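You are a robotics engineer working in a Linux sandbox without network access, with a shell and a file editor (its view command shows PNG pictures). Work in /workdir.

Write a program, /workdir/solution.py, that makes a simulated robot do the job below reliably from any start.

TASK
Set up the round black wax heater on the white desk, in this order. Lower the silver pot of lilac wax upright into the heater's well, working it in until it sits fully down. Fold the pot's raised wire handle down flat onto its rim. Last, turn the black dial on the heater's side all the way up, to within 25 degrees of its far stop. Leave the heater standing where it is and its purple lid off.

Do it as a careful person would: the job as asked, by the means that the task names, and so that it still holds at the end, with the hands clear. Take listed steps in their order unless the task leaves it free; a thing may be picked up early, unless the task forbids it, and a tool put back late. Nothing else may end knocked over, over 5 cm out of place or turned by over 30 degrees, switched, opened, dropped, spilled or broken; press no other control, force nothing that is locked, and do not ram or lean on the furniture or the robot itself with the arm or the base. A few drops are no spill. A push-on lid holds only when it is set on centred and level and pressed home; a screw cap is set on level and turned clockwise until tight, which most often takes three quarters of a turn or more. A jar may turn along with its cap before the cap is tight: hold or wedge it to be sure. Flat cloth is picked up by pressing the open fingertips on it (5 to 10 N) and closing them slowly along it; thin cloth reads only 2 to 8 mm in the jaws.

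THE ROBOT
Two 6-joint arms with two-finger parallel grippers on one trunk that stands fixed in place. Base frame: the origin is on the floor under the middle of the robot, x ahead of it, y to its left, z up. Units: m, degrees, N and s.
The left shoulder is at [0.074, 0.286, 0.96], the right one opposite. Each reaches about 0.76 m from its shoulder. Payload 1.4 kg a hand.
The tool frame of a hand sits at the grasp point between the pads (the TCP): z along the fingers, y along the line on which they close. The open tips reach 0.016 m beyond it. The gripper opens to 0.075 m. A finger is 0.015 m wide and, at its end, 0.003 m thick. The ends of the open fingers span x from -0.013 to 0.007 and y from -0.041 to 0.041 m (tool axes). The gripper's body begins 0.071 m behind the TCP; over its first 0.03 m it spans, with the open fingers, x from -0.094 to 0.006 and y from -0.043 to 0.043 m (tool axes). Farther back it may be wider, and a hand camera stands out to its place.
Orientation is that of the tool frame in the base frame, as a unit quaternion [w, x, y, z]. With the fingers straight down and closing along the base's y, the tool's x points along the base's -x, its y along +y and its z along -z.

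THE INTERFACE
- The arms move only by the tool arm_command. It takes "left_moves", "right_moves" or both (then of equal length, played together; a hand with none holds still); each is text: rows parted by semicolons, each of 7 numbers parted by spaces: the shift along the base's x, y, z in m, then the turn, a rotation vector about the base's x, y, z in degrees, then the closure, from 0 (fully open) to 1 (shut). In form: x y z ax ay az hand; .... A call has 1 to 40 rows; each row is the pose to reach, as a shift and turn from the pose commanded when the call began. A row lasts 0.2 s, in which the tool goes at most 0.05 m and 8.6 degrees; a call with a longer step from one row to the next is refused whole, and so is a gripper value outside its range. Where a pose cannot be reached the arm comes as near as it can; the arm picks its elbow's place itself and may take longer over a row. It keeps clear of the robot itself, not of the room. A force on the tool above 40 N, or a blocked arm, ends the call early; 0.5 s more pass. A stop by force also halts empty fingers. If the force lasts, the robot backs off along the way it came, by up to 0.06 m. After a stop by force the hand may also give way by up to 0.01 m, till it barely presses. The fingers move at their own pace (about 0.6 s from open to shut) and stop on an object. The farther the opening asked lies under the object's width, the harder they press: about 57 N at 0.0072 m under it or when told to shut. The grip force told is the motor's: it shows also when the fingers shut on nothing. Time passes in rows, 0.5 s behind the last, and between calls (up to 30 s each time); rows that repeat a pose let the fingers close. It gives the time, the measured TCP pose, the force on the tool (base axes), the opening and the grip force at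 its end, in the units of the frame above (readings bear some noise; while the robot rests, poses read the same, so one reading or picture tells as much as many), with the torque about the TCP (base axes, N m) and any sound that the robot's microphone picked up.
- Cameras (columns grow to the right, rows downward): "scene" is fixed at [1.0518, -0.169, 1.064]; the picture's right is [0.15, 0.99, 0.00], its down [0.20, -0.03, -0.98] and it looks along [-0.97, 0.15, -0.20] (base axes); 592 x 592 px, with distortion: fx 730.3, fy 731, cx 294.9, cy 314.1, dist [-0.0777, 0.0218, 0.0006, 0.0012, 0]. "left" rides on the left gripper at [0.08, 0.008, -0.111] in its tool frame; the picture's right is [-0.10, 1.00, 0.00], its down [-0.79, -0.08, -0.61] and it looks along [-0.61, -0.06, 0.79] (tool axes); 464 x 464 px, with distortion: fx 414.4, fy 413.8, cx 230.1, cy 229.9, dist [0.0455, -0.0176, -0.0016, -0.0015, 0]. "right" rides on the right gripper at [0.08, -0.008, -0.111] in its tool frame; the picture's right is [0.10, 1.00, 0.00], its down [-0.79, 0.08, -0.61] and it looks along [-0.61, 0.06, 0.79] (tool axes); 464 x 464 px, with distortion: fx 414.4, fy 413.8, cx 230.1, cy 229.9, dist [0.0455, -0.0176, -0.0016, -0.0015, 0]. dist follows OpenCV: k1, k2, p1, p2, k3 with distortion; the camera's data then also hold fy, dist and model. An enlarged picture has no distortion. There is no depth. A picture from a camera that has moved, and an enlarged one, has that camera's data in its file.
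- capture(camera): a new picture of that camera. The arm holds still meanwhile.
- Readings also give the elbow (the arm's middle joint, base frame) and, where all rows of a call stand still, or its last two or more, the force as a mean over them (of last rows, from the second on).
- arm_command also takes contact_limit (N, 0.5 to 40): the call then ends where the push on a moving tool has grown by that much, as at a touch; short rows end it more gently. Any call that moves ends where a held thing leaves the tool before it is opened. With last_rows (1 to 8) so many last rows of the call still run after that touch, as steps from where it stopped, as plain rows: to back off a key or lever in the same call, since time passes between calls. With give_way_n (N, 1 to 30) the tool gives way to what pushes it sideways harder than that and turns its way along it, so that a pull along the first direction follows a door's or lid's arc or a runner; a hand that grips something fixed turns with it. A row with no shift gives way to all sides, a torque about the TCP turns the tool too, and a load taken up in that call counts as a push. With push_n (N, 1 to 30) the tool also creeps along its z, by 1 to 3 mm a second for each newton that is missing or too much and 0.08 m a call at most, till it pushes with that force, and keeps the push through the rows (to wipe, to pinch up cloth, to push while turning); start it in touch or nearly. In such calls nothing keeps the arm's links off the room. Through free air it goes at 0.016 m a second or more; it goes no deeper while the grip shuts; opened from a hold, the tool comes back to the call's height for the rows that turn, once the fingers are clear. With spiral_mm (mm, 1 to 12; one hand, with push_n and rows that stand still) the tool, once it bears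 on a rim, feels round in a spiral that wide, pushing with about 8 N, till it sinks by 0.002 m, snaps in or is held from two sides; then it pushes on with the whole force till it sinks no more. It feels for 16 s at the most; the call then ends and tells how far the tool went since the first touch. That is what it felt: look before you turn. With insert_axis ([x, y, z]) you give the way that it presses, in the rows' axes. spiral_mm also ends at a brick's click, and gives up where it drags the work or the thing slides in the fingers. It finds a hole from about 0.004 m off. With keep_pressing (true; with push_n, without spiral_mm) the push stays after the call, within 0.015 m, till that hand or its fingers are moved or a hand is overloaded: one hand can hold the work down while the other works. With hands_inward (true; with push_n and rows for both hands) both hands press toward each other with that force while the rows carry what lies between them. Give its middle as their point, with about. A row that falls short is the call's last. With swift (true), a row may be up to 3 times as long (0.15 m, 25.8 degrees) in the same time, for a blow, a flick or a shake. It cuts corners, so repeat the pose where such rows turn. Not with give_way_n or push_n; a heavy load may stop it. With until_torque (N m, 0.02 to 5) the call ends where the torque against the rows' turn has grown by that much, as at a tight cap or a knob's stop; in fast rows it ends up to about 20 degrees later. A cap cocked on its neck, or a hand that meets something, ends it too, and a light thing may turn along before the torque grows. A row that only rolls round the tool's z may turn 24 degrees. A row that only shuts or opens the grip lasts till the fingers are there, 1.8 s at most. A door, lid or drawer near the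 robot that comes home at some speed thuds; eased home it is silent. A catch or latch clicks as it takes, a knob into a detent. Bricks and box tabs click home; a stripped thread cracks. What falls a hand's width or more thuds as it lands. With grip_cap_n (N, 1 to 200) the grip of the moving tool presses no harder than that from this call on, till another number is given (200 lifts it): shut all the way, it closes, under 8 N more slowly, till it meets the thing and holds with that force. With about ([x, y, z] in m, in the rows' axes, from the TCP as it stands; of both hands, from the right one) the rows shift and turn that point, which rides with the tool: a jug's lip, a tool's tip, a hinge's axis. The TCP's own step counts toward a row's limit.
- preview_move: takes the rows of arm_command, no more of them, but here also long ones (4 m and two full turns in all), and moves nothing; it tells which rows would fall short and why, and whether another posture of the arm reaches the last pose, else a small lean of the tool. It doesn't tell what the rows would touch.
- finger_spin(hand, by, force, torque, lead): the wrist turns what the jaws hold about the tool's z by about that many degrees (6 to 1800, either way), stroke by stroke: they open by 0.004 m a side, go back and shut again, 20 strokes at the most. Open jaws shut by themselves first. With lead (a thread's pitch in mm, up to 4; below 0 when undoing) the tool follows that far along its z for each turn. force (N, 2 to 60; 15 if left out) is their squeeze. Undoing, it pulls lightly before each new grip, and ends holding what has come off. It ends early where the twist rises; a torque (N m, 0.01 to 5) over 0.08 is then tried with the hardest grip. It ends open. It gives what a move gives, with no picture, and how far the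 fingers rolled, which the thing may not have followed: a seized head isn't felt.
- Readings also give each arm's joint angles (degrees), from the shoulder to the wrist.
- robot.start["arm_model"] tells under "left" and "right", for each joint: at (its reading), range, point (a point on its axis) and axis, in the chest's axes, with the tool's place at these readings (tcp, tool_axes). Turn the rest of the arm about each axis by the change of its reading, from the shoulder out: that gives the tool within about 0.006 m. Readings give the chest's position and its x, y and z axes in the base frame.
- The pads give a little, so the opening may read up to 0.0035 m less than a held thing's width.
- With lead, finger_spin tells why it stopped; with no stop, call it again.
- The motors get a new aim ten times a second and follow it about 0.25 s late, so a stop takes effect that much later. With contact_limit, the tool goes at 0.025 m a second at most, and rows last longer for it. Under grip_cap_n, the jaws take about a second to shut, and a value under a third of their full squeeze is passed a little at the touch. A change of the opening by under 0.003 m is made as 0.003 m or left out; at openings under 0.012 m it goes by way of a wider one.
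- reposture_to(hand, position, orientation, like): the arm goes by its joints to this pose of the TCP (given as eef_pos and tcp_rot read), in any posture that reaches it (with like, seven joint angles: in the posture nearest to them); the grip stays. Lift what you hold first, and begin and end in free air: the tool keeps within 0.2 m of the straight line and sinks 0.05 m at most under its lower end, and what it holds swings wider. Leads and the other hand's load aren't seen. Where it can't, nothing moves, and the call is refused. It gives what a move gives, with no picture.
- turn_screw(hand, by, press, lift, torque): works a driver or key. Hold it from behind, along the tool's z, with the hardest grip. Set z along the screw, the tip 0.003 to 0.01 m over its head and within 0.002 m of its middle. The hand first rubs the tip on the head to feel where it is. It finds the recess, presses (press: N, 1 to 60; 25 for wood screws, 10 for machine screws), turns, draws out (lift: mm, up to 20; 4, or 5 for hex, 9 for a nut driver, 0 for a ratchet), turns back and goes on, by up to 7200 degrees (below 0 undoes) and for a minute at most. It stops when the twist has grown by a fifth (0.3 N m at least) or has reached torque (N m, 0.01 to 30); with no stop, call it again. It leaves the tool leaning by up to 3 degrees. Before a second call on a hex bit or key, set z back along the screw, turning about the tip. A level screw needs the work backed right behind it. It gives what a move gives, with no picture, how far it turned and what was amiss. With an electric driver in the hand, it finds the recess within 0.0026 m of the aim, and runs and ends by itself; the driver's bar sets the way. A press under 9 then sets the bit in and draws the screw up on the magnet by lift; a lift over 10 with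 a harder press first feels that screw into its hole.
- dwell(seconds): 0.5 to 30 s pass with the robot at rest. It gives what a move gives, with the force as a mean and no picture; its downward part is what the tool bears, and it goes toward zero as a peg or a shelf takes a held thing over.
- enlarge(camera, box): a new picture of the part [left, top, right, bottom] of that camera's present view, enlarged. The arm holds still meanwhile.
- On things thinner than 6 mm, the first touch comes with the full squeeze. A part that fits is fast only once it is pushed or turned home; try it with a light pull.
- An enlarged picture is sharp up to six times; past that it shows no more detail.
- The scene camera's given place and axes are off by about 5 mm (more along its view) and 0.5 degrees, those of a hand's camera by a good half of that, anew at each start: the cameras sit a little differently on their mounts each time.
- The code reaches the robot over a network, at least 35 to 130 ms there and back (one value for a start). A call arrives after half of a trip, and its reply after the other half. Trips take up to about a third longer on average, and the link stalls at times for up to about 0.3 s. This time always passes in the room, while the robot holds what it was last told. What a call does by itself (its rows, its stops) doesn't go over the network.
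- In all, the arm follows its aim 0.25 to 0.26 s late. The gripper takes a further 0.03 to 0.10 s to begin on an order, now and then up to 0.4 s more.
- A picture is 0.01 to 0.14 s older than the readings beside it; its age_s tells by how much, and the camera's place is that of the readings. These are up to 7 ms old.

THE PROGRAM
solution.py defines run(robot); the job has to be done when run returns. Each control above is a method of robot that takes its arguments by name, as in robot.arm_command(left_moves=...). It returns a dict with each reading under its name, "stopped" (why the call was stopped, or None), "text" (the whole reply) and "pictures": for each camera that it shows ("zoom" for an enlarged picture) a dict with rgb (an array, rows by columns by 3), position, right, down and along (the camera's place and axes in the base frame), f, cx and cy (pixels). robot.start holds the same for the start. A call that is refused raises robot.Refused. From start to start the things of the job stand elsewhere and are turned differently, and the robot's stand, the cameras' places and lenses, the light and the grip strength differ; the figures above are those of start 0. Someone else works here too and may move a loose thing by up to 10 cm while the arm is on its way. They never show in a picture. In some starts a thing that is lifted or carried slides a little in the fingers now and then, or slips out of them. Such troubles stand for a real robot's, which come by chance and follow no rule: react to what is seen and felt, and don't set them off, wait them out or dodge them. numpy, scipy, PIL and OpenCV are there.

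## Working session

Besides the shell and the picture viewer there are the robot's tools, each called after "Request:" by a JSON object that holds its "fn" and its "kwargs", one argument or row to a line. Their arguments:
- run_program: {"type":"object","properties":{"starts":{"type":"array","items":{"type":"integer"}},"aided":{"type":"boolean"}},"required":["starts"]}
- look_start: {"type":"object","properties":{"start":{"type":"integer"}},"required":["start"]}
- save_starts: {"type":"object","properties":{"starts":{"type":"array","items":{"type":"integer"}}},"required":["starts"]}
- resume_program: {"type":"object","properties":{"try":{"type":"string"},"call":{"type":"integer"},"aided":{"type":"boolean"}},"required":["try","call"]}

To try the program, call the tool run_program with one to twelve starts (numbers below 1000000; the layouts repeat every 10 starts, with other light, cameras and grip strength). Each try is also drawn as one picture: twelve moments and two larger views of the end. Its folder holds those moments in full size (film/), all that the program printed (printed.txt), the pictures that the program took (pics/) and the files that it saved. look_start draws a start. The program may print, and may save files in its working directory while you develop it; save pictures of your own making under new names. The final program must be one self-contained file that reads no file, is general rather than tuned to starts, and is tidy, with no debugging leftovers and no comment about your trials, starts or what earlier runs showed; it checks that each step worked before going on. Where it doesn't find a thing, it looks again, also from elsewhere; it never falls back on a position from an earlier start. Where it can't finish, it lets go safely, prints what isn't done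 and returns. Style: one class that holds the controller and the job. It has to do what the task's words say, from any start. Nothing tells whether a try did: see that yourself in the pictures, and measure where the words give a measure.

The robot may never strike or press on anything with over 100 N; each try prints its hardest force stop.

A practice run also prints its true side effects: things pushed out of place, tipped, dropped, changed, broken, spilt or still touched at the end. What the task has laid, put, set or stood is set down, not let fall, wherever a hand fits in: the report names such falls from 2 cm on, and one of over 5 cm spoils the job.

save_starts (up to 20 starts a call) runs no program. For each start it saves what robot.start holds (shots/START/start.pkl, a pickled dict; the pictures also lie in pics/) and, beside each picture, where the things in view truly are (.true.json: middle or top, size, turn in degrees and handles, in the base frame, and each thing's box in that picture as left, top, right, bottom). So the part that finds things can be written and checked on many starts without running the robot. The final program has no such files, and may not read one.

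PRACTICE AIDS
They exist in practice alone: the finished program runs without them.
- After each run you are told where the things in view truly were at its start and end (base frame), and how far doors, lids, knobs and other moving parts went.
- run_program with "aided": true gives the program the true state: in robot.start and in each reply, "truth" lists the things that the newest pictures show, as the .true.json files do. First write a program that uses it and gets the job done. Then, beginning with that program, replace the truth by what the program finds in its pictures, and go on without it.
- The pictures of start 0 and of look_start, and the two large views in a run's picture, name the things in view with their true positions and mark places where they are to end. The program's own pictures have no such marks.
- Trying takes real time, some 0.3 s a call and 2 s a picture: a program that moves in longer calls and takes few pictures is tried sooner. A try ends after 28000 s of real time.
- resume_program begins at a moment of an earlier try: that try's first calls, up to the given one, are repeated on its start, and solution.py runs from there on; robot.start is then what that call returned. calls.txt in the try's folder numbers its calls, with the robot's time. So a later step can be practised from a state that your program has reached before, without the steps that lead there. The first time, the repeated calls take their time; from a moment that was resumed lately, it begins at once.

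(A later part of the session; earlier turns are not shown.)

Request:
{"fn": "run_program", "kwargs": {
  "starts": [22,25,26,27,28,21],
  "aided": true
}}

```text
start 22: the program ran to its end; ended at 216 s after 161 calls; force stops 0; side effects: none; picture: runs/010_start22/film.png
truly, at the start (base frame, m): wax pot middle [0.639, -0.113, 0.773], turned -143.0 degrees; wax heater well top [0.417, 0.072, 0.764], turned -45.0 degrees; pot handle middle [0.639, -0.113, 0.846], turned to 90.0 degrees (shut 0.0, open 100.0); heater dial middle [0.455, -0.014, 0.786], turned to 0.0 degrees (shut 0.0, open 240.0); wax heater middle [0.417, 0.072, 0.783], turned -45.0 degrees; wax heater lid middle [0.255, 0.283, 0.76], turned -45.0 degrees; wax heater cord middle [0.487, 0.123, 0.747]; wax heater plug middle [0.533, 0.183, 0.76], turned -27.0 degrees; scooter handlebar middle [0.45, -0.571, 0.791], turned to 0.1 degrees (shut 0.0, open -66.0); round mouse mat middle [0.564, 0.249, 0.741], turned -45.0 degrees; mouse middle [0.554, 0.306, 0.761], turned -37.0 degrees; silver striped mouse middle [0.614, 0.256, 0.761], turned -31.0 degrees
truly, at the end (base frame, m): wax pot middle [0.416, 0.071, 0.797], turned -140.0 degrees; wax heater well top [0.414, 0.069, 0.764], turned -48.0 degrees; pot handle middle [0.439, 0.044, 0.837], turned to 6.5 degrees (shut 0.0, open 100.0); heater dial middle [0.448, -0.019, 0.786], turned to 240.0 degrees (shut 0.0, open 240.0); wax heater lid middle [0.255, 0.283, 0.76], turned -45.0 degrees; screw middle [0.348, 0.482, 0.742], turned -25.0 degrees; scooter handlebar middle [0.45, -0.571, 0.791], turned to 0.1 degrees (shut 0.0, open -66.0); mouse cord middle [0.541, 0.349, 0.752]; mouse middle [0.554, 0.306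, 0.761], turned -37.0 degrees; wax heater plug middle [0.534, 0.183, 0.76], turned -26.0 degrees; round mouse mat middle [0.564, 0.249, 0.741], turned -45.0 degrees; wax heater middle [0.414, 0.069, 0.783], turned -48.0 degrees; wax heater cord middle [0.489, 0.122, 0.747]; silver striped mouse middle [0.614, 0.256, 0.761], turned -31.0 degrees
truly, parts that move: pot handle turns from 0 (shut) to 100 (open) degrees: 90 at the start, 6.5 to 100 on the way, 6.5 at the end; heater dial turns from 0 (shut) to 240 (open) degrees: 0 at the start, 0 to 240 on the way, 240 at the end; scooter handlebar turns from 0 (shut) to -66 (open) degrees: 0.1 at the start, 0.1 to 0.1 on the way, 0.1 at the end; ctrl key slides from 0 (shut) to 3 (open) mm: -0 at the start, -0 to -0 on the way, -0 at the end; fn key slides from 0 (shut) to 3 (open) mm: -0 at the start, -0 to -0 on the way, -0 at the end; alt key slides from 0 (shut) to 3 (open) mm: -0 at the start, -0 to -0 on the way, -0 at the end; space key slides from 0 (shut) to 3 (open) mm: -0 at the start, -0 to -0 on the way, -0 at the end; z key slides from 0 (shut) to 3 (open) mm: -0 at the start, -0 to -0 on the way, -0 at the end
Done: the pot is seated, its handle is flat and the dial is turned up.

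start 25: the program ran to its end; ended at 188 s after 125 calls; force stops 0; side effects: none; picture: runs/010_start25/film.png
truly, at the start (base frame, m): wax pot middle [0.596, -0.04, 0.773], turned -67.0 degrees; wax heater well top [0.382, 0.107, 0.764], turned -45.0 degrees; pot handle middle [0.596, -0.04, 0.846], turned to 90.0 degrees (shut 0.0, open 100.0); heater dial middle [0.42, 0.021, 0.786], turned to 0.0 degrees (shut 0.0, open 240.0); wax heater middle [0.382, 0.107, 0.783], turned -45.0 degrees; wax heater cord middle [0.452, 0.158, 0.747]; wax heater plug middle [0.498, 0.219, 0.76], turned -27.0 degrees; wax heater lid middle [0.219, 0.318, 0.76], turned -45.0 degrees; round mouse mat middle [0.529, 0.284, 0.741], turned -45.0 degrees; mouse middle [0.519, 0.341, 0.761], turned -37.0 degrees; silver striped mouse middle [0.578, 0.291, 0.761], turned -31.0 degrees; mouse cord middle [0.506, 0.385, 0.752]
truly, at the end (base frame, m): wax pot middle [0.401, 0.129, 0.797], turned -27.0 degrees; wax heater well top [0.398, 0.13, 0.764], turned -41.0 degrees; pot handle middle [0.417, 0.162, 0.833], turned to -0.0 degrees (shut 0.0, open 100.0); heater dial middle [0.442, 0.047, 0.786], turned to 232.9 degrees (shut 0.0, open 240.0); wax heater lid middle [0.219, 0.318, 0.76], turned -45.0 degrees; scooter handlebar middle [0.414, -0.536, 0.791], turned to 0.1 degrees (shut 0.0, open -66.0); screw middle [0.313, 0.518, 0.742], turned -25.0 degrees; mouse cord middle [0.507, 0.386, 0.752]; mouse middle [0.519, 0.341, 0.761], turned -37.0 degrees; wax heater plug middle [0.499, 0.233, 0.761], turned -23.0 degrees; wax heater middle [0.398, 0.13, 0.783], turned -41.0 degrees; round mouse mat middle [0.529, 0.284, 0.741], turned -45.0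 degrees; wax heater cord middle [0.463, 0.176, 0.747]; silver striped mouse middle [0.578, 0.291, 0.761], turned -31.0 degrees; primer tin middle [0.525, 0.64, 0.778], turned -51.0 degrees; fuse box cover middle [0.402, 0.774, 0.815], turned -47.0 degrees
truly, parts that move: pot handle turns from 0 (shut) to 100 (open) degrees: 90 at the start, -0 to 90 on the way, -0 at the end; heater dial turns from 0 (shut) to 240 (open) degrees: 0 at the start, 0 to 232.9 on the way, 232.9 at the end; ctrl key slides from 0 (shut) to 3 (open) mm: -0 at the start, -0 to -0 on the way, -0 at the end; fn key slides from 0 (shut) to 3 (open) mm: -0 at the start, -0 to -0 on the way, -0 at the end; shift key slides from 0 (shut) to 3 (open) mm: -0 at the start, -0 to -0 on the way, -0 at the end; alt key slides from 0 (shut) to 3 (open) mm: -0 at the start, -0 to -0 on the way, -0 at the end; z key slides from 0 (shut) to 3 (open) mm: -0 at the start, -0 to -0 on the way, -0 at the end; x key slides from 0 (shut) to 3 (open) mm: -0 at the start, -0 to -0 on the way, -0 at the end
Done: the pot is seated, its handle is flat and the dial is turned up.

start 26: the program ran to its end; ended at 218 s after 135 calls; force stops 0; side effects: none; picture: runs/010_start26/film.png
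truly, at the start (base frame, m): wax pot middle [0.682, -0.041, 0.773], turned 158.0 degrees; wax heater well top [0.417, 0.072, 0.764], turned -45.0 degrees; pot handle middle [0.682, -0.041, 0.846], turned to 90.0 degrees (shut 0.0, open 100.0); heater dial middle [0.455, -0.014, 0.786], turned to 0.0 degrees (shut 0.0, open 240.0); wax heater middle [0.417, 0.072, 0.783], turned -45.0 degrees; wax heater lid middle [0.254, 0.283, 0.76], turned -45.0 degrees; wax heater cord middle [0.487, 0.123, 0.747]; wax heater plug middle [0.533, 0.184, 0.76], turned -27.0 degrees; round mouse mat middle [0.564, 0.249, 0.741], turned -45.0 degrees; mouse middle [0.554, 0.306, 0.761], turned -37.0 degrees; mouse cord middle [0.541, 0.35, 0.752]; silver striped mouse middle [0.614, 0.256, 0.761], turned -31.0 degrees
truly, at the end (base frame, m): wax pot middle [0.419, 0.07, 0.797], turned 146.0 degrees; wax heater well top [0.417, 0.072, 0.764], turned -45.0 degrees; pot handle middle [0.417, 0.067, 0.869], turned to 84.2 degrees (shut 0.0, open 100.0); heater dial middle [0.455, -0.014, 0.786], turned to 0.0 degrees (shut 0.0, open 240.0); wax heater lid middle [0.254, 0.283, 0.76], turned -45.0 degrees; scooter handlebar middle [0.45, -0.571, 0.791], turned to 0.1 degrees (shut 0.0, open -66.0); mouse cord middle [0.541, 0.35, 0.752]; mouse middle [0.554, 0.306, 0.761], turned -37.0 degrees; lacquer tin lid middle [0.561, 0.605, 0.888], turned -51.0 degrees; fixing kit box middle [0.36, 0.668, 0.762], turned -47.0 degrees; lacquer tin middle [0.561, 0.605, 0.854], turned -51.0 degrees; wax heater plug middle [0.533, 0.184, 0.76], turned -27.0 degrees; round mouse mat middle [0.564, 0.249, 0.741], turned -45.0 degrees; wax heater middle [0.417, 0.072, 0.783], turned -45.0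 degrees; wax heater cord middle [0.487, 0.123, 0.747]; narrow paint brush middle [0.631, 0.398, 0.773], turned -48.0 degrees
truly, parts that move: pot handle turns from 0 (shut) to 100 (open) degrees: 90 at the start, 83.5 to 90 on the way, 84.2 at the end; heater dial turns from 0 (shut) to 240 (open) degrees: 0 at the start, 0 to 0 on the way, 0 at the end; ctrl key slides from 0 (shut) to 3 (open) mm: -0 at the start, -0 to -0 on the way, -0 at the end; fn key slides from 0 (shut) to 3 (open) mm: -0 at the start, -0 to -0 on the way, -0 at the end; shift key slides from 0 (shut) to 3 (open) mm: -0 at the start, -0 to -0 on the way, -0 at the end; alt key slides from 0 (shut) to 3 (open) mm: -0 at the start, -0 to -0 on the way, -0 at the end; caps key slides from 0 (shut) to 3 (open) mm: -0 at the start, -0 to -0 on the way, -0 at the end; z key slides from 0 (shut) to 3 (open) mm: -0 at the start, -0 to -0 on the way, -0 at the end
Not done: folding the handle, turning the dial up (the handle doesn't lie flat).

start 27: the program ran to its end; ended at 210 s after 140 calls; force stops 0; side effects: none; picture: runs/010_start27/film.png
truly, at the start (base frame, m): wax pot middle [0.581, -0.051, 0.773], turned 25.0 degrees; wax heater well top [0.382, 0.037, 0.764], turned -45.0 degrees; pot handle middle [0.581, -0.051, 0.846], turned to 90.0 degrees (shut 0.0, open 100.0); heater dial middle [0.42, -0.049, 0.786], turned to 0.0 degrees (shut 0.0, open 240.0); wax heater middle [0.382, 0.037, 0.783], turned -45.0 degrees; wax heater cord middle [0.452, 0.087, 0.747]; wax heater lid middle [0.219, 0.248, 0.76], turned -45.0 degrees; wax heater plug middle [0.498, 0.148, 0.76], turned -27.0 degrees; round mouse mat middle [0.529, 0.214, 0.741],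 turned -45.0 degrees; mouse middle [0.519, 0.27, 0.761], turned -37.0 degrees; silver striped mouse middle [0.578, 0.221, 0.761], turned -31.0 degrees; mouse cord middle [0.506, 0.314, 0.752]; narrow paint brush middle [0.596, 0.363, 0.773], turned -48.0 degrees; laptop power brick middle [0.7, 0.166, 0.754], turned -53.0 degrees
truly, at the end (base frame, m): wax pot middle [0.384, 0.039, 0.797], turned 46.0 degrees; wax heater well top [0.382, 0.037, 0.764], turned -45.0 degrees; pot handle middle [0.387, 0.036, 0.869], turned to 96.6 degrees (shut 0.0, open 100.0); heater dial middle [0.42, -0.049, 0.786], turned to 0.0 degrees (shut 0.0, open 240.0); wax heater lid middle [0.219, 0.248, 0.76], turned -45.0 degrees; scooter handlebar middle [0.414, -0.607, 0.791], turned to 0.1 degrees (shut 0.0, open -66.0); lacquer tin middle [0.526, 0.57, 0.854], turned -51.0 degrees; mouse cord middle [0.506, 0.314, 0.752]; mouse middle [0.519, 0.27, 0.761], turned -37.0 degrees; primer tin middle [0.525, 0.569, 0.778], turned -51.0 degrees; fuse box cover middle [0.402, 0.704, 0.815], turned -47.0 degrees; letter middle [0.382, 0.719, 0.829], its own corners [[0.202, 0.691, 0.828], [0.348, 0.54, 0.829], [0.561, 0.746, 0.829], [0.415, 0.897, 0.828]], 100% lying open; narrow paint brush middle [0.596, 0.363, 0.773], turned -48.0 degrees; round mouse mat middle [0.529, 0.214, 0.741], turned -45.0 degrees; narrow paint brush middle [0.609, 0.391, 0.773], turned -50.0 degrees; wax heater plug middle [0.498, 0.148, 0.76], turned -27.0 degrees
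truly, parts that move: pot handle turns from 0 (shut) to 100 (open) degrees: 90 at the start, 90 to 98.9 on the way, 96.6 at the end; heater dial turns from 0 (shut) to 240 (open) degrees: 0 at the start, 0 to 0 on the way, 0 at the end; ctrl key slides from 0 (shut) to 3 (open) mm: -0 at the start, -0 to -0 on the way, -0 at the end; fn key slides from 0 (shut) to 3 (open) mm: -0 at the start, -0 to -0 on the way, -0 at the end; alt key slides from 0 (shut) to 3 (open) mm: -0 at the start, -0 to -0 on the way, -0 at the end; shift key slides from 0 (shut) to 3 (open) mm: -0 at the start, -0 to -0 on the way, -0 at the end; z key slides from 0 (shut) to 3 (open) mm: -0 at the start, -0 to -0 on the way, -0 at the end; x key slides from 0 (shut) to 3 (open) mm: -0 at the start, -0 to -0 on the way, -0 at the end
Not done: folding the handle, turning the dial up (the handle doesn't lie flat).

start 28: the program ran to its end; ended at 233 s after 146 calls; force stops 0; side effects: none; picture: runs/010_start28/film.png
truly, at the start (base frame, m): wax pot middle [0.657, -0.153, 0.773], turned 96.0 degrees; wax heater well top [0.417, 0.001, 0.764], turned -45.0 degrees; pot handle middle [0.657, -0.153, 0.846], turned to 90.0 degrees (shut 0.0, open 100.0); heater dial middle [0.455, -0.085, 0.786], turned to 0.0 degrees (shut 0.0, open 240.0); wax heater middle [0.417, 0.001, 0.783], turned -45.0 degrees; wax heater lid middle [0.255, 0.212, 0.76], turned -45.0 degrees; wax heater cord middle [0.487, 0.052, 0.747]; wax heater plug middle [0.533, 0.113, 0.76], turned -27.0 degrees; round mouse mat middle [0.564, 0.178, 0.741], turned -45.0 degrees; mouse middle [0.554, 0.235, 0.761], turned -37.0 degrees; mouse cord middle [0.541, 0.279, 0.752]; silver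 striped mouse middle [0.614, 0.185, 0.761], turned -31.0 degrees; scooter handlebar middle [0.45, -0.642, 0.791], turned to 0.1 degrees (shut 0.0, open -66.0); screw middle [0.348, 0.411, 0.742], turned -25.0 degrees
truly, at the end (base frame, m): wax pot middle [0.42, 0.003, 0.797], turned 46.0 degrees; wax heater well top [0.417, 0.001, 0.764], turned -45.0 degrees; pot handle middle [0.394, 0.029, 0.838], turned to 7.5 degrees (shut 0.0, open 100.0); heater dial middle [0.455, -0.085, 0.786], turned to 0.0 degrees (shut 0.0, open 240.0); screw middle [0.348, 0.411, 0.742], turned -25.0 degrees; wax heater lid middle [0.255, 0.212, 0.76], turned -45.0 degrees; mouse cord middle [0.541, 0.279, 0.752]; scooter handlebar middle [0.45, -0.642, 0.791], turned to 0.1 degrees (shut 0.0, open -66.0); primer tin middle [0.561, 0.534, 0.778], turned -51.0 degrees; mouse middle [0.554, 0.235, 0.761], turned -37.0 degrees; carton flap middle [0.686, 0.456, 0.97], turned to 26.9 degrees (shut 0.0, open 170.0); empty fuse box middle [0.438, 0.668, 0.771], turned -47.0 degrees; narrow paint brush middle [0.631, 0.327, 0.773], turned -48.0 degrees; mouse plug middle [0.625, 0.414, 0.744], turned 140.0 degrees; narrow paint brush middle [0.645, 0.355, 0.773], turned -50.0 degrees; round mouse mat middle [0.564, 0.178, 0.741], turned -45.0 degrees
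truly, parts that move: pot handle turns from 0 (shut) to 100 (open) degrees: 90 at the start, 7.5 to 98.6 on the way, 7.5 at the end; heater dial turns from 0 (shut) to 240 (open) degrees: 0 at the start, 0 to 0 on the way, 0 at the end; scooter handlebar turns from 0 (shut) to -66 (open) degrees: 0.1 at the start, 0.1 to 0.1 on the way, 0.1 at the end; fn key slides from 0 (shut) to 3 (open) mm: -0 at the start, -0 to -0 on the way, -0 at the end; ctrl key slides from 0 (shut) to 3 (open) mm: -0 at the start, -0 to -0 on the way, -0 at the end; alt key slides from 0 (shut) to 3 (open) mm: -0 at the start, -0 to -0 on the way, -0 at the end; space key slides from 0 (shut) to 3 (open) mm: -0 at the start, -0 to -0 on the way, -0 at the end; z key slides from 0 (shut) to 3 (open) mm: -0 at the start, -0 to -0 on the way, -0 at the end
Not done: folding the handle, turning the dial up (the handle doesn't lie flat).

start 21: the program ran to its end; ended at 345 s after 237 calls; force stops 0; side effects: none; picture: runs/010_start21/film.png
truly, at the start (base frame, m): wax pot middle [0.558, -0.177, 0.773], turned -171.0 degrees; wax heater well top [0.417, 0.001, 0.764], turned -45.0 degrees; pot handle middle [0.558, -0.177, 0.846], turned to 90.0 degrees (shut 0.0, open 100.0); heater dial middle [0.455, -0.085, 0.786], turned to 0.0 degrees (shut 0.0, open 240.0); wax heater middle [0.417, 0.001, 0.783], turned -45.0 degrees; wax heater lid middle [0.255, 0.212, 0.76], turned -45.0 degrees; wax heater cord middle [0.487, 0.052, 0.747]; wax heater plug middle [0.533, 0.113, 0.76], turned -27.0 degrees; round mouse mat middle [0.564, 0.178, 0.741], turned -45.0 degrees; mouse middle [0.554, 0.235, 0.761], turned -37.0 degrees; scooter handlebar middle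 [0.45, -0.642, 0.791], turned to 0.1 degrees (shut 0.0, open -66.0); mouse cord middle [0.541, 0.279, 0.752]; silver striped mouse middle [0.614, 0.185, 0.761], turned -31.0 degrees
truly, at the end (base frame, m): wax pot middle [0.429, 0.012, 0.797], turned -129.0 degrees; wax heater well top [0.429, 0.011, 0.764], turned -33.0 degrees; pot handle middle [0.458, -0.011, 0.833], turned to 0.1 degrees (shut 0.0, open 100.0); heater dial middle [0.484, -0.066, 0.786], turned to 240.0 degrees (shut 0.0, open 240.0); wax heater lid middle [0.255, 0.212, 0.76], turned -45.0 degrees; mouse cord middle [0.541, 0.279, 0.752]; scooter handlebar middle [0.45, -0.642, 0.791], turned to 0.1 degrees (shut 0.0, open -66.0); primer tin middle [0.561, 0.534, 0.778], turned -51.0 degrees; mouse middle [0.554, 0.235, 0.761], turned -37.0 degrees; wax heater plug middle [0.532, 0.123, 0.761], turned -26.0 degrees; round mouse mat middle [0.564, 0.178, 0.741], turned -45.0 degrees; silver striped mouse middle [0.614, 0.185, 0.761], turned -31.0 degrees
truly, parts that move: pot handle turns from 0 (shut) to 100 (open) degrees: 90 at the start, 0.1 to 100 on the way, 0.1 at the end; heater dial turns from 0 (shut) to 240 (open) degrees: 0 at the start, 0 to 240 on the way, 240 at the end; scooter handlebar turns from 0 (shut) to -66 (open) degrees: 0.1 at the start, 0.1 to 0.1 on the way, 0.1 at the end; fn key slides from 0 (shut) to 3 (open) mm: -0 at the start, -0 to -0 on the way, -0 at the end; alt key slides from 0 (shut) to 3 (open) mm: -0 at the start, -0 to -0 on the way, -0 at the end; z key slides from 0 (shut) to 3 (open) mm: -0 at the start, -0 to -0 on the way, -0 at the end; x key slides from 0 (shut) to 3 (open) mm: -0 at the start, -0 to -0 on the way, -0 at the end; space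 key slides from 0 (shut) to 3 (open) mm: -0 at the start, -0 to -0 on the way, -0 at the end
Done: the pot is seated, its handle is flat and the dial is turned up.
```

```bash
cd /workdir/runs; grep -n "HANDLE" -B1 -A12 010_start26/log.txt | cut -c1-190 | head -48; grep HANDLE 010_start2[1278]/log.txt | cut -c1-170
```

```text
51-  POT  022_l_see_pot_see_handle ('0.96', '[-4.5 -15.5 30.4]', '(-4.9 3.4)') guess off [0.0 -13.2 39.8]
52: HANDLE prior -33 yaw -37 lean -7.0 score 0.57 T pot-well [2.0 -2.0 0.0] tilt 0 yaw 146.0 h 84.2 heater [0.417 0.072] dial 0.0
53-#44 t59 l push_handle<fold_handle [0.39  0.043 0.97 ] err [0.9 -1.6 4.9] [-0. -1. -0.] F [-5.0, 2.2, -2.0] w 0.0 
54-#45 t61 l push_handle<fold_handle [0.39  0.046 0.94 ] err [1.2 0.7 4.2] [ 0. -0.  0.] F [0.7, 0.0, 2.2] w 0.0 
55-#46 t62 l settle<push_handle [0.389 0.046 0.935] err [0.3 1.1 -0.5] [0. 0. 0.] F [-0.6, -0.1, 2.2] w 0.0 
56-#47 t65 l push_handle<fold_handle [0.414 0.078 0.918] err [-1.5 -0.6 -5.2] [ 1.  1. -0.] F [-5.9, 1.2, -1.5] w 0.0 
57-#48 t66 l push_handle<fold_handle [0.412 0.079 0.959] err [-1.9 0.3 -6.6] [0. 1. 0.] F [-1.3, -0.6, -1.8] w 0.0 
58-#49 t68 l push_handle<fold_handle [0.349 0.124 0.963] err [3.0 -0.2 4.2] [ 0. -0.  0.] F [3.3, -1.1, 1.4] w 0.0 
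59-#50 t70 l swing<look_at [0.337 0.129 0.904] err [1.0 -0.0 1.1] [ 0. -0. -1.] F [3.5, -1.1, -0.3] w 0.075 
60-  POT  023_l_see_pot_see_handle ('0.96', '[-4.4 -15.7 30.6]', '(-5.2 3.2)') guess off [0.2 -13.4 40.0]
61: HANDLE prior -37 yaw -36 lean -5.5 score 0.61 T pot-well [2.0 -2.0 0.0] tilt 0 yaw 146.0 h 84.2 heater [0.417 0.072] dial 0.0
62-#52 t74 l push_handle<fold_handle [0.406 0.071 0.966] err [-1.4 0.6 0.5] [-1. -0. -0.] F [-3.0, 4.1, -0.7] w 0.0 
63-#53 t76 l push_handle<fold_handle [0.41  0.068 0.941] err [2.4 -2.0 4.7] [ 0. -0.  0.] F [0.9, 0.1, 1.9] w 0.0 
64-#54 t76 l settle<push_handle [0.407 0.071 0.934] err [-0.1 0.6 -2.3] [0. 0. 0.] F [1.1, -1.7, 1.4] w 0.0 
65-#55 t78 l settle<push_handle [0.407 0.071 0.933] err [0.1 0.7 -2.7] [0. 0. 0.] F [1.6, -2.0, 1.5] w 0.0 
66-#56 t78 l settle<push_handle [0.407 0.071 0.932] err [-0.6 0.8 -3.7] [0. 0. 0.] F [2.1, -2.7, -1.1] w 0.0 
67-#57 t81 l push_handle<fold_handle [0.388 0.043 0.927] err [-1.9 -0.8 5.4] [-1. -0. -0.] F [-1.5, 4.0, -1.2] w 0.0 
68-#58 t82 l push_handle<fold_handle [0.388 0.043 0.966] err [0.5 -0.3 -0.1] [-0.  0.  0.] F [-1.2, 3.1, -1.7] w 0.0 
69-#59 t84 l push_handle<fold_handle [0.321 0.087 0.964] err [-1.1 -1.2 -1.9] [ 1.  1. -0.] F [3.7, -4.0, 1.5] w 0.0 
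70-#60 t86 l swing<look_at [0.337 0.129 0.902] err [1.5 0.8 -0.7] [ 0. -0.  1.] F [2.2, -2.5, 0.5] w 0.0745 
71-  POT  024_l_see_pot_see_handle ('0.93', '[-4.0 -14.5 30.6]', '(-5.1 3.3)') guess off [0.6 -12.1 40.0]
72: HANDLE prior -36 yaw -36 lean -5.5 score 0.63 T pot-well [2.0 -2.0 0.0] tilt 0 yaw 146.0 h 84.2 heater [0.417 0.072] dial 0.0
73-#62 t90 l push_handle<fold_handle [0.389 0.047 0.969] err [-0.9 0.5 3.4] [-1. -1. -0.] F [-4.2, 2.5, -1.3] w 0.0 
74-#63 t92 l push_handle<fold_handle [0.392 0.048 0.942] err [1.3 0.6 6.0] [-0. -0.  0.] F [0.4, 0.3, 1.4] w 0.0 
75-#64 t93 l settle<push_handle [0.391 0.047 0.935] err [0.7 -0.1 -1.0] [-0.  0. -0.] F [2.8, -0.5, 2.8] w 0.0 
76-#65 t96 l push_handle<fold_handle [0.415 0.082 0.917] err [-2.6 -0.8 -4.8] [1. 0. 1.] F [-5.1, 0.5, -1.1] w 0.0 
77-#66 t97 l push_handle<fold_handle [0.416 0.083 0.959] err [0.9 0.9 -6.4] [ 1.  1. -0.] F [-2.0, -0.1, -1.8] w 0.0 
78-#67 t99 l push_handle<fold_handle [0.354 0.127 0.963] err [3.3 -1.9 3.6] [-0.  0.  0.] F [3.4, -1.5, 1.6] w 0.0 
79-#68 t101 l swing<look_at [0.331 0.129 0.903] err [-3.4 1.5 0.3] [-1. -0. -1.] F [2.8, -0.7, -0.3] w 0.075 
80-  POT  025_l_see_pot_see_handle ('0.95', '[-4.9 -16.3 31.2]', '(-5.2 3.3)') guess off [-0.3 -13.9 40.6]
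81: HANDLE prior -36 yaw -36 lean -5.5 score 0.63 T pot-well [2.0 -2.0 0.0] tilt 0 yaw 146.0 h 84.2 heater [0.417 0.072] dial 0.0
82-#70 t105 l push_handle<fold_handle [0.407 0.069 0.967] err [-0.2 -0.3 0.9] [-0. -0. -0.] F [-3.3, 3.3, -2.3] w 0.0 
83-#71 t106 l push_handle<fold_handle [0.407 0.069 0.942] err [0.4 -0.5 5.3] [-0. -0. -0.] F [-1.2, 0.8, 0.8] w 0.0 
84-#72 t108 l settle<push_handle [0.407 0.07  0.937] err [0.5 0.5 -0.1] [-0. -0. -0.] F [-0.2, 0.6, 1.2] w 0.0 
85-#73 t110 l push_handle<fold_handle [0.387 0.041 0.917] err [-0.8 1.3 -4.0] [ 0.  0. -0.] F [-2.1, 4.3, 0.7] w 0.0 
86-#74 t112 l push_handle<fold_handle [0.387 0.041 0.958] err [0.7 -0.5 -8.2] [1. 1. 0.] F [0.6, 0.5, -1.7] w 0.0 
87-#75 t112 l settle<push_handle [0.387 0.04  0.967] err [0.7 -1.5 0.9] [0. 0. 0.] F [3.3, -4.4, 0.9] w 0.0 
88-#76 t114 l push_handle<fold_handle [0.321 0.086 0.972] err [-0.8 0.9 4.6] [-0.  0. -0.] F [3.8, -3.6, 0.5] w 0.0 
89-#77 t116 l swing<look_at [0.335 0.127 0.904] err [-0.2 -0.5 0.9] [-0. -1.  1.] F [3.2, -4.9, 0.9] w 0.0747 
90-  POT  026_l_see_pot_see_handle ('0.94', '[-4.0 -15.1 30.6]', '(-5.1 3.3)') guess off [0.5 -12.7 40.0]
91: HANDLE prior -36 yaw -36 lean -5.5 score 0.61 T pot-well [2.0 -2.0 0.0] tilt 0 yaw 146.0 h 84.2 heater [0.417 0.072] dial 0.0
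92-#79 t120 l push_handle<fold_handle [0.39  0.047 0.966] err [0.1 1.0 0.7] [-1. -1. -0.] F [-4.1, 3.1, -1.3] w 0.0 
93-#80 t122 l push_handle<fold_handle [0.393 0.046 0.942] err [2.3 -0.7 5.5] [ 0. -0. -0.] F [-0.2, 0.9, 2.2] w 0.0 
94-#81 t123 l settle<push_handle [0.39  0.047 0.933] err [-0.6 0.3 -2.7] [0. 0. 0.] F [1.4, 0.2, 2.1] w 0.0 
95-#82 t124 l settle<push_handle [0.391 0.047 0.934] err [0.4 0.2 -2.4] [0. 0. 0.] F [1.8, -0.4, 1.4] w 0.0 
96-#83 t125 l settle<push_handle [0.39  0.047 0.931] err [-0.6 0.6 -4.8] [0. 0. 0.] F [3.4, -1.9, 0.3] w 0.0 
97-#84 t128 l push_handle<fold_handle [0.417 0.085 0.925] err [-2.9 -0.6 5.0] [-0. -1.  0.] F [-5.2, 0.3, -1.0] w 0.0 
98-#85 t129 l push_handle<fold_handle [0.418 0.085 0.966] err [0.6 0.3 0.8] [-0. -0.  0.] F [-4.1, 1.3, -1.1] w 0.0 
010_start21/log.txt: HANDLE prior 41 yaw 44 lean 2.0 score 0.60 T pot-well [0.0 3.0 0.0] tilt 0 yaw -140.0 h 91.1 heater [0.417 0.001] dial 0.0
010_start21/log.txt: HANDLE prior 44 yaw 40 lean 8.0 score 0.59 T pot-well [0.0 3.0 0.0] tilt 0 yaw -140.0 h 100.0 heater [0.417 0.001] dial 0.0
010_start21/log.txt: HANDLE prior 40 yaw 41 lean -28.5 score 0.75 T pot-well [0.0 3.0 0.0] tilt 0 yaw -140.0 h 61.9 heater [0.417 0.001] dial 0.0
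010_start21/log.txt: HANDLE prior 41 yaw 34 lean -89.5 score 0.61 T pot-well [0.0 3.0 0.0] tilt 0 yaw -140.0 h 1.0 heater [0.417 0.001] dial 0.0
010_start22/log.txt: HANDLE prior 45 yaw 45 lean -1.0 score 0.59 T pot-well [3.0 2.0 0.0] tilt 0 yaw -137.0 h 89.6 heater [0.417 0.072] dial 0.0
010_start22/log.txt: HANDLE prior 45 yaw 43 lean 8.5 score 0.61 T pot-well [2.0 2.0 0.0] tilt 0 yaw -137.0 h 100.0 heater [0.417 0.072] dial 0.0
010_start22/log.txt: HANDLE prior 43 yaw 44 lean -16.0 score 0.67 T pot-well [2.0 2.0 0.0] tilt 0 yaw -137.0 h 74.4 heater [0.417 0.072] dial 0.0
010_start22/log.txt: HANDLE prior 44 yaw 37 lean -93.5 score 0.58 T pot-well [2.0 2.0 0.0] tilt 0 yaw -137.0 h 6.8 heater [0.417 0.072] dial 0.0
010_start27/log.txt: HANDLE prior 46 yaw 43 lean -7.5 score 0.64 T pot-well [2.0 2.0 0.0] tilt 0 yaw 46.0 h 96.6 heater [0.382 0.037] dial 0.0
010_start27/log.txt: HANDLE prior 43 yaw 42 lean -9.5 score 0.47 T pot-well [2.0 2.0 0.0] tilt 0 yaw 46.0 h 96.6 heater [0.382 0.037] dial 0.0
010_start27/log.txt: HANDLE prior 42 yaw 45 lean -6.0 score 0.59 T pot-well [2.0 2.0 0.0] tilt 0 yaw 46.0 h 96.6 heater [0.382 0.037] dial 0.0
010_start27/log.txt: HANDLE prior 45 yaw 43 lean -7.5 score 0.61 T pot-well [2.0 2.0 0.0] tilt 0 yaw 46.0 h 96.6 heater [0.382 0.037] dial 0.0
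010_start27/log.txt: HANDLE prior 43 yaw 43 lean -7.5 score 0.58 T pot-well [2.0 2.0 0.0] tilt 0 yaw 46.0 h 96.6 heater [0.382 0.037] dial 0.0
010_start27/log.txt: HANDLE prior 43 yaw 44 lean -5.0 score 0.50 T pot-well [2.0 2.0 0.0] tilt 0 yaw 46.0 h 96.6 heater [0.382 0.037] dial 0.0
010_start27/log.txt: HANDLE prior 44 yaw 44 lean -6.5 score 0.62 T pot-well [2.0 2.0 0.0] tilt 0 yaw 46.0 h 96.6 heater [0.382 0.037] dial 0.0
010_start27/log.txt: HANDLE prior 44 yaw 45 lean -5.5 score 0.56 T pot-well [2.0 2.0 0.0] tilt 0 yaw 46.0 h 96.6 heater [0.382 0.037] dial 0.0
010_start27/log.txt: HANDLE prior 45 yaw 43 lean -7.5 score 0.64 T pot-well [2.0 2.0 0.0] tilt 0 yaw 46.0 h 96.6 heater [0.382 0.037] dial 0.0
010_start27/log.txt: HANDLE prior 43 yaw 43 lean -6.5 score 0.48 T pot-well [2.0 2.0 0.0] tilt 0 yaw 46.0 h 96.6 heater [0.382 0.037] dial 0.0
010_start28/log.txt: HANDLE prior 43 yaw 46 lean -2.0 score 0.62 T pot-well [3.0 2.0 0.0] tilt 0 yaw 46.0 h 92.6 heater [0.417 0.001] dial 0.0
010_start28/log.txt: HANDLE prior 46 yaw 48 lean -1.5 score 0.61 T pot-well [3.0 2.0 0.0] tilt 0 yaw 46.0 h 92.6 heater [0.417 0.001] dial 0.0
010_start28/log.txt: HANDLE prior 48 yaw 45 lean -3.5 score 0.63 T pot-well [3.0 2.0 0.0] tilt 0 yaw 46.0 h 92.6 heater [0.417 0.001] dial 0.0
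010_start28/log.txt: HANDLE prior 45 yaw 44 lean -5.0 score 0.49 T pot-well [3.0 2.0 0.0] tilt 0 yaw 46.0 h 92.6 heater [0.417 0.001] dial 0.0
010_start28/log.txt: HANDLE prior 44 yaw 48 lean -1.5 score 0.61 T pot-well [3.0 2.0 0.0] tilt 0 yaw 46.0 h 92.6 heater [0.417 0.001] dial 0.0
010_start28/log.txt: HANDLE prior 48 yaw 47 lean -2.0 score 0.63 T pot-well [3.0 2.0 0.0] tilt 0 yaw 46.0 h 92.6 heater [0.417 0.001] dial 0.0
010_start28/log.txt: HANDLE prior 47 yaw 46 lean -2.5 score 0.60 T pot-well [3.0 2.0 0.0] tilt 0 yaw 46.0 h 92.6 heater [0.417 0.001] dial 0.0
010_start28/log.txt: HANDLE prior 46 yaw 46 lean 26.0 score 0.64 T pot-well [3.0 2.0 0.0] tilt 0 yaw 46.0 h 63.9 heater [0.417 0.001] dial 0.0
010_start28/log.txt: HANDLE prior 46 yaw 53 lean 84.0 score 0.62 T pot-well [3.0 2.0 0.0] tilt 0 yaw 46.0 h 7.5 heater [0.417 0.001] dial 0.0
010_start28/log.txt: HANDLE prior 46 yaw 52 lean 84.0 score 0.61 T pot-well [3.0 2.0 0.0] tilt 0 yaw 46.0 h 7.5 heater [0.417 0.001] dial 0.0
```

```bash
cd /workdir/runs; grep -n "HANDLE" -A11 010_start27/log.txt | cut -c1-190 | head -26; grep -A100 DIAL0 010_start25/log.txt | cut -c1-200 | grep -v "^  DIAL"
```

```text
55: HANDLE prior 46 yaw 43 lean -7.5 score 0.64 T pot-well [2.0 2.0 0.0] tilt 0 yaw 46.0 h 96.6 heater [0.382 0.037] dial 0.0
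56-#47 t54 r push_handle<fold_handle [0.387 0.024 0.97 ] err [-1.3 -0.5 4.5] [ 1. -1.  0.] F [-4.2, -4.5, -2.1] w 0.0 
57-#48 t56 r push_handle<fold_handle [0.389 0.025 0.939] err [0.5 0.7 4.4] [0. 0. 0.] F [-0.4, -0.3, 1.8] w 0.0 
58-#49 t57 r settle<push_handle [0.388 0.024 0.933] err [-0.3 -0.4 -2.2] [-0.  0.  0.] F [0.1, 1.3, 1.3] w 0.0 
59-#50 t58 r settle<push_handle [0.388 0.024 0.933] err [-0.4 -0.4 -2.2] [-0.  0.  0.] F [-0.9, -2.9, -1.0] w 0.0 
60-#51 t59 r settle<push_handle [0.388 0.025 0.933] err [-0.4 0.3 -1.5] [-0.  0.  0.] F [-2.1, -4.2, -1.5] w 0.0 
61-#52 t61 r push_handle<fold_handle [0.362 0.056 0.926] err [2.5 -1.7 1.8] [ 0.  0. -0.] F [-2.4, -6.1, -0.6] w 0.0 
62-#53 t63 r push_handle<fold_handle [0.362 0.055 0.965] err [0.4 -0.6 -0.3] [-0. -0. -0.] F [-3.2, -7.2, -2.3] w 0.0 
63-#54 t64 r push_handle<fold_handle [ 0.308 -0.003  0.958] err [-0.6 0.6 -7.4] [-1.  1.  0.] F [3.3, 4.9, 1.1] w 0.0 
64-#55 t66 r swing<look_at [ 0.306 -0.031  0.913] err [-0.7 1.9 3.5] [ 0. -0. -1.] F [2.5, 2.9, -0.5] w 0.075 
65-  POT  024_r_see_pot_see_handle ('0.93', '[-4.8 16.1 30.6]', '(-2.6 -5.7)') guess off [0.3 17.9 33.6]
66: HANDLE prior 43 yaw 42 lean -9.5 score 0.47 T pot-well [2.0 2.0 0.0] tilt 0 yaw 46.0 h 96.6 heater [0.382 0.037] dial 0.0
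67-#57 t70 r push_handle<fold_handle [0.368 0.044 0.97 ] err [0.8 -1.8 4.2] [ 2. -1.  0.] F [-5.3, -4.1, -1.4] w 0.0 
68-#58 t72 r push_handle<fold_handle [0.368 0.047 0.941] err [0.2 1.3 4.8] [-0. -0. -0.] F [1.1, -0.6, 0.5] w 0.0 
69-#59 t73 r settle<push_handle [0.367 0.046 0.935] err [0.0 0.1 -1.1] [-0.  0. -0.] F [0.4, 0.4, 1.1] w 0.0 
70-#60 t75 r push_handle<fold_handle [0.385 0.027 0.919] err [-1.4 -0.2 -2.0] [-0. -0. -0.] F [-3.2, -0.7, 0.4] w 0.0 
71-#61 t76 r push_handle<fold_handle [0.385 0.026 0.96 ] err [-0.3 -0.5 -6.1] [-1.  0. -0.] F [-4.3, -1.1, -1.4] w 0.0 
72-#62 t78 r push_handle<fold_handle [ 0.331 -0.033  0.957] err [-0.1 0.3 -2.5] [-1.  1.  0.] F [4.1, 2.3, 0.7] w 0.0 
73-#63 t80 r swing<look_at [ 0.308 -0.032  0.911] err [1.9 -0.3 1.8] [-0. -0.  1.] F [5.0, 3.7, 0.9] w 0.075 
74-  POT  025_r_see_pot_see_handle ('0.91', '[-5.8 16.9 30.8]', '(-2.8 -5.5)') guess off [-0.6 18.8 33.8]
75: HANDLE prior 42 yaw 45 lean -6.0 score 0.59 T pot-well [2.0 2.0 0.0] tilt 0 yaw 46.0 h 96.6 heater [0.382 0.037] dial 0.0
76-#65 t84 r push_handle<fold_handle [0.384 0.029 0.97 ] err [-1.4 0.6 4.2] [ 1. -1.  0.] F [-3.7, -4.5, -2.6] w 0.0 
77-#66 t85 r push_handle<fold_handle [0.386 0.029 0.941] err [0.9 0.4 5.7] [0. 0. 0.] F [0.1, 0.5, 1.9] w 0.0 
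78-#67 t86 r settle<push_handle [0.384 0.028 0.932] err [-0.7 -0.9 -3.1] [-0.  0.  0.] F [1.0, 0.9, 1.4] w 0.0 
79-#68 t87 r settle<push_handle [0.384 0.028 0.932] err [-0.9 -0.7 -3.0] [-0.  0.  0.] F [-0.6, -0.6, 0.7] w 0.0 
80-#69 t88 r settle<push_handle [0.386 0.028 0.934] err [0.6 -0.1 -1.9] [ 0.  0. -0.] F [-1.9, -2.1, -0.5] w 0.0 
 DIAL0 right [0.415 0.005 0.785] angle -114 score 0.53 az 111.6 T pot-well [3.0 0.0 0.0] tilt 0 yaw -31.0 h -0.0 heater [0.382 0.107] dial 0.0
#64 t96 r swing<turn_dial [ 0.432 -0.041  0.821] err [0.5 2.0 -5.7] [-0.  1.  0.] F [2.8, 0.0, -1.4] w 0.0559 
#65 t97 r turn_dial<run [ 0.43  -0.026  0.795] err [3.3 2.3 8.8] [ 1. -2.  0.] F [-0.1, -1.3, 4.0] w 0.0559 [0.382, 0.107]
#67 t98 r turn_dial<run [ 0.428 -0.006  0.764] err [-3.1 -3.4 -2.7] [-0.  0.  0.] F [-1.3, -1.9, 2.9] w 0.0559 [0.382, 0.107]
#69 t100 r turn_dial<run [0.432 0.01  0.768] err [3.8 1.1 0.4] [-0. -0. -0.] F [-1.1, -2.7, 2.0] w 0.0559 [0.382, 0.108]
#70 t101 r settle<turn_dial [0.43  0.009 0.766] err [1.0 0.4 -1.0] [ 0. -0. -0.] F [1.1, 0.1, 0.4] w 0.0559 
#71 t103 r GRIP 1.0 w 0.0333 17.2 moved [0.5 -0.9 -0.1] T pot-well [3.0 -1.0 0.0] tilt 0 yaw -31.0 h -0.0 heater [0.382 0.108] dial 0.0
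#72 t108 r turn_dial<run [0.428 0.009 0.782] err [-4.3 0.4 15.2] [0. 0. 0.] F [-8.0, -5.9, 5.6] w 0.0328 [0.384, 0.111]
#73 t109 r GRIP 0.25 w 0.0558 0.1 moved [1.2 1.7 -10.1] T pot-well [3.0 -1.0 0.0] tilt 0 yaw -31.0 h -0.0 heater [0.384 0.111] dial 50.5
#74 t110 r turn_dial<run [ 0.437 -0.003  0.77 ] err [1.2 4.4 -2.1] [ 0. -0. -0.] F [0.6, 0.6, 0.9] w 0.0558 [0.384, 0.111]
#75 t113 r turn_dial<run [ 0.439 -0.022  0.767] err [-0.4 -3.1 0.1] [0. 1. 0.] F [0.0, 0.2, 2.6] w 0.0558 [0.384, 0.111]
#77 t114 r turn_dial<run [ 0.434 -0.004  0.764] err [-3.7 -1.0 -4.3] [-0.  0.  0.] F [-0.8, -2.4, 2.1] w 0.0558 [0.384, 0.111]
#79 t116 r turn_dial<run [0.436 0.008 0.77 ] err [3.2 -1.0 1.4] [-0. -0. -0.] F [-0.2, -2.4, 0.2] w 0.0558 [0.384, 0.111]
#80 t116 r settle<turn_dial [0.434 0.01  0.769] err [0.4 1.6 1.0] [ 0. -0. -0.] F [1.0, 0.5, 0.0] w 0.0558 
#81 t119 r GRIP 1.0 w 0.0332 15.9 moved [-1.2 0.1 -1.0] T pot-well [3.0 -1.0 0.0] tilt 0 yaw -30.0 h -0.0 heater [0.384 0.111] dial 51.0
#82 t123 r turn_dial<run [0.433 0.013 0.787] err [-1.0 1.4 17.6] [ 0. -1.  0.] F [-9.8, -5.6, 4.6] w 0.0332 [0.387, 0.116]
#83 t124 r GRIP 0.25 w 0.0561 0.1 moved [0.2 -0.5 -12.3] T pot-well [3.0 -1.0 0.0] tilt 0 yaw -30.0 h -0.0 heater [0.387 0.116] dial 106.1
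#84 t125 r turn_dial<run [ 0.441 -0.005  0.771] err [-0.2 1.8 -3.2] [ 0. -0. -0.] F [-10.8, -3.8, 1.8] w 0.0561 [0.387, 0.116]
#85 t128 r turn_dial<run [ 0.448 -0.021  0.77 ] err [3.6 -1.4 1.3] [ 0.  0. -0.] F [0.2, 0.4, 1.2] w 0.0561 [0.387, 0.116]
#87 t129 r turn_dial<run [ 0.434 -0.002  0.767] err [-3.4 0.6 -1.1] [-1. -0.  1.] F [-0.3, -2.1, 3.1] w 0.0561 [0.387, 0.116]
#89 t131 r turn_dial<run [0.438 0.011 0.769] err [0.1 -2.7 0.3] [ 0. -0. -0.] F [-2.7, -2.6, 2.6] w 0.0561 [0.387, 0.116]
#90 t132 r settle<turn_dial [0.44  0.013 0.77 ] err [2.4 -0.0 1.5] [ 0. -0. -0.] F [-1.0, -2.1, 2.7] w 0.0561 
#91 t133 r settle<turn_dial [0.437 0.014 0.767] err [-1.0 0.5 -1.3] [-0.  0. -0.] F [-1.4, -1.4, 2.2] w 0.0561 
#92 t136 r GRIP 1.0 w 0.0337 15.8 moved [0.8 0.9 0.5] T pot-well [3.0 -1.0 0.0] tilt 0 yaw -30.0 h -0.0 heater [0.387 0.116] dial 106.5
#93 t140 r turn_dial<run [0.437 0.017 0.787] err [-2.0 1.1 19.0] [0. 0. 0.] F [-7.1, -4.2, 5.8] w 0.0337 [0.391, 0.121]
#94 t141 r GRIP 0.25 w 0.0566 0.0 moved [2.8 1.5 -11.6] T pot-well [3.0 -1.0 0.0] tilt 0 yaw -29.0 h -0.0 heater [0.391 0.121] dial 162.6
#95 t142 r turn_dial<run [0.445 0.002 0.769] err [-2.4 2.4 -6.1] [-0.  0. -0.] F [-8.0, -3.5, 2.3] w 0.0566 [0.391, 0.121]
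#96 t145 r turn_dial<run [ 0.45  -0.019  0.768] err [1.3 -4.2 -0.8] [-0.  1. -1.] F [0.5, 0.5, 0.4] w 0.0566 [0.391, 0.121]
#98 t146 r turn_dial<run [ 0.445 -0.005  0.77 ] err [-2.9 -3.8 -1.3] [-0. -0.  0.] F [-1.8, -3.3, 2.5] w 0.0566 [0.391, 0.121]
#100 t148 r turn_dial<run [0.445 0.024 0.77 ] err [3.6 1.7 3.0] [ 0. -1.  0.] F [-1.5, -3.2, 2.7] w 0.0566 [0.391, 0.121]
#101 t149 r settle<turn_dial [0.444 0.023 0.768] err [2.5 1.1 0.8] [ 0.  0. -1.] F [0.4, -0.4, 2.2] w 0.0566 
#102 t150 r settle<turn_dial [0.441 0.022 0.766] err [-0.8 -0.1 -1.4] [-0.  0. -0.] F [0.1, -0.5, 1.5] w 0.0566 
#103 t153 r GRIP 1.0 w 0.0337 15.0 moved [0.8 0.3 0.8] T pot-well [3.0 -1.0 0.0] tilt 0 yaw -29.0 h -0.0 heater [0.391 0.121] dial 164.0
#104 t157 r turn_dial<run [0.439 0.024 0.786] err [-4.5 0.6 18.8] [1. 1. 0.] F [-7.3, -4.9, 6.6] w 0.0338 [0.394, 0.125]
#105 t158 r GRIP 0.25 w 0.0558 0.2 moved [-0.4 -0.5 -24.2] T pot-well [3.0 0.0 0.0] tilt 0 yaw -28.0 h -0.0 heater [0.394 0.125] dial 220.3
#106 t159 r turn_dial<run [0.445 0.012 0.762] err [-1.2 8.0 0.0] [1. 0. 0.] F [4.0, 2.6, 1.3] w 0.0558 [0.394, 0.125]
#107 t162 r turn_dial<run [ 0.456 -0.014  0.772] err [3.6 -7.9 5.0] [ 0.  0. -1.] F [0.1, -0.2, 2.2] w 0.0558 [0.394, 0.125]
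#109 t163 r turn_dial<run [0.449 0.    0.77 ] err [-1.8 -2.4 -1.4] [-0. -0.  0.] F [-3.4, -1.4, 1.6] w 0.0558 [0.394, 0.125]
#111 t165 r turn_dial<run [0.445 0.028 0.767] err [-0.5 1.1 -1.0] [-0.  0.  0.] F [-1.4, -1.9, 2.4] w 0.0558 [0.394, 0.125]
#112 t168 r GRIP 1.0 w 0.034 9.8 moved [1.9 -0.4 0.0] T pot-well [2.0 0.0 0.0] tilt 0 yaw -28.0 h -0.0 heater [0.394 0.125] dial 220.4
#113 t170 r turn_dial<run [0.452 0.03  0.77 ] err [4.4 2.8 2.7] [ 0. -2.  1.] F [-1.6, -3.0, 1.9] w 0.0342 [0.398, 0.13]
#114 t171 r GRIP 0.25 w 0.0561 0.0 moved [-2.3 -0.5 -1.0] T pot-well [3.0 -1.0 0.0] tilt 0 yaw -27.0 h -0.0 heater [0.398 0.13 ] dial 232.9
#115 t172 r turn_dial<run [0.454 0.013 0.763] err [-3.2 1.4 -5.4] [-0.  1. -0.] F [0.4, 0.2, -0.7] w 0.0561 [0.398, 0.13]
#116 t174 r turn_dial<run [ 0.453 -0.     0.768] err [-3.2 1.3 0.4] [0. 1. 1.] F [2.2, 1.9, 1.6] w 0.0561 [0.398, 0.13]
#118 t175 r turn_dial<run [0.462 0.014 0.774] err [3.8 -4.7 5.5] [ 0. -1. -0.] F [-0.2, -1.3, 2.5] w 0.0561 [0.398, 0.13]
#120 t176 r turn_dial<run [ 0.467 -0.006  0.801] err [-2.0 3.7 -7.3] [-0.  0. -0.] F [1.5, 2.4, -2.7] w 0.0561 [0.398, 0.13]
#121 t177 l GRIP 0.0 w 0.0746 0.0 moved [0.0 0.0 0.0] 
#122 t178 l swing<park [0.295 0.385 1.   ] err [-0.3 -0.4 -0.3] [-0.  0.  0.] F [-2.6, -2.1, -1.4] w 0.0746 
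#123 t180 r GRIP 0.0 w 0.075 0.1 moved [-0.7 -0.2 -0.8] 
#124 t181 r withdraw<run [ 0.441 -0.066  0.849] err [1.1 -0.2 1.2] [ 0. -0. -0.] F [2.6, 2.7, -2.2] w 0.075 
#125 t188 r swing<park [ 0.295 -0.386  0.998] err [0.4 -0.3 -2.3] [1. 0. 1.] F [-0.5, 1.3, -1.7] w 0.075 
```

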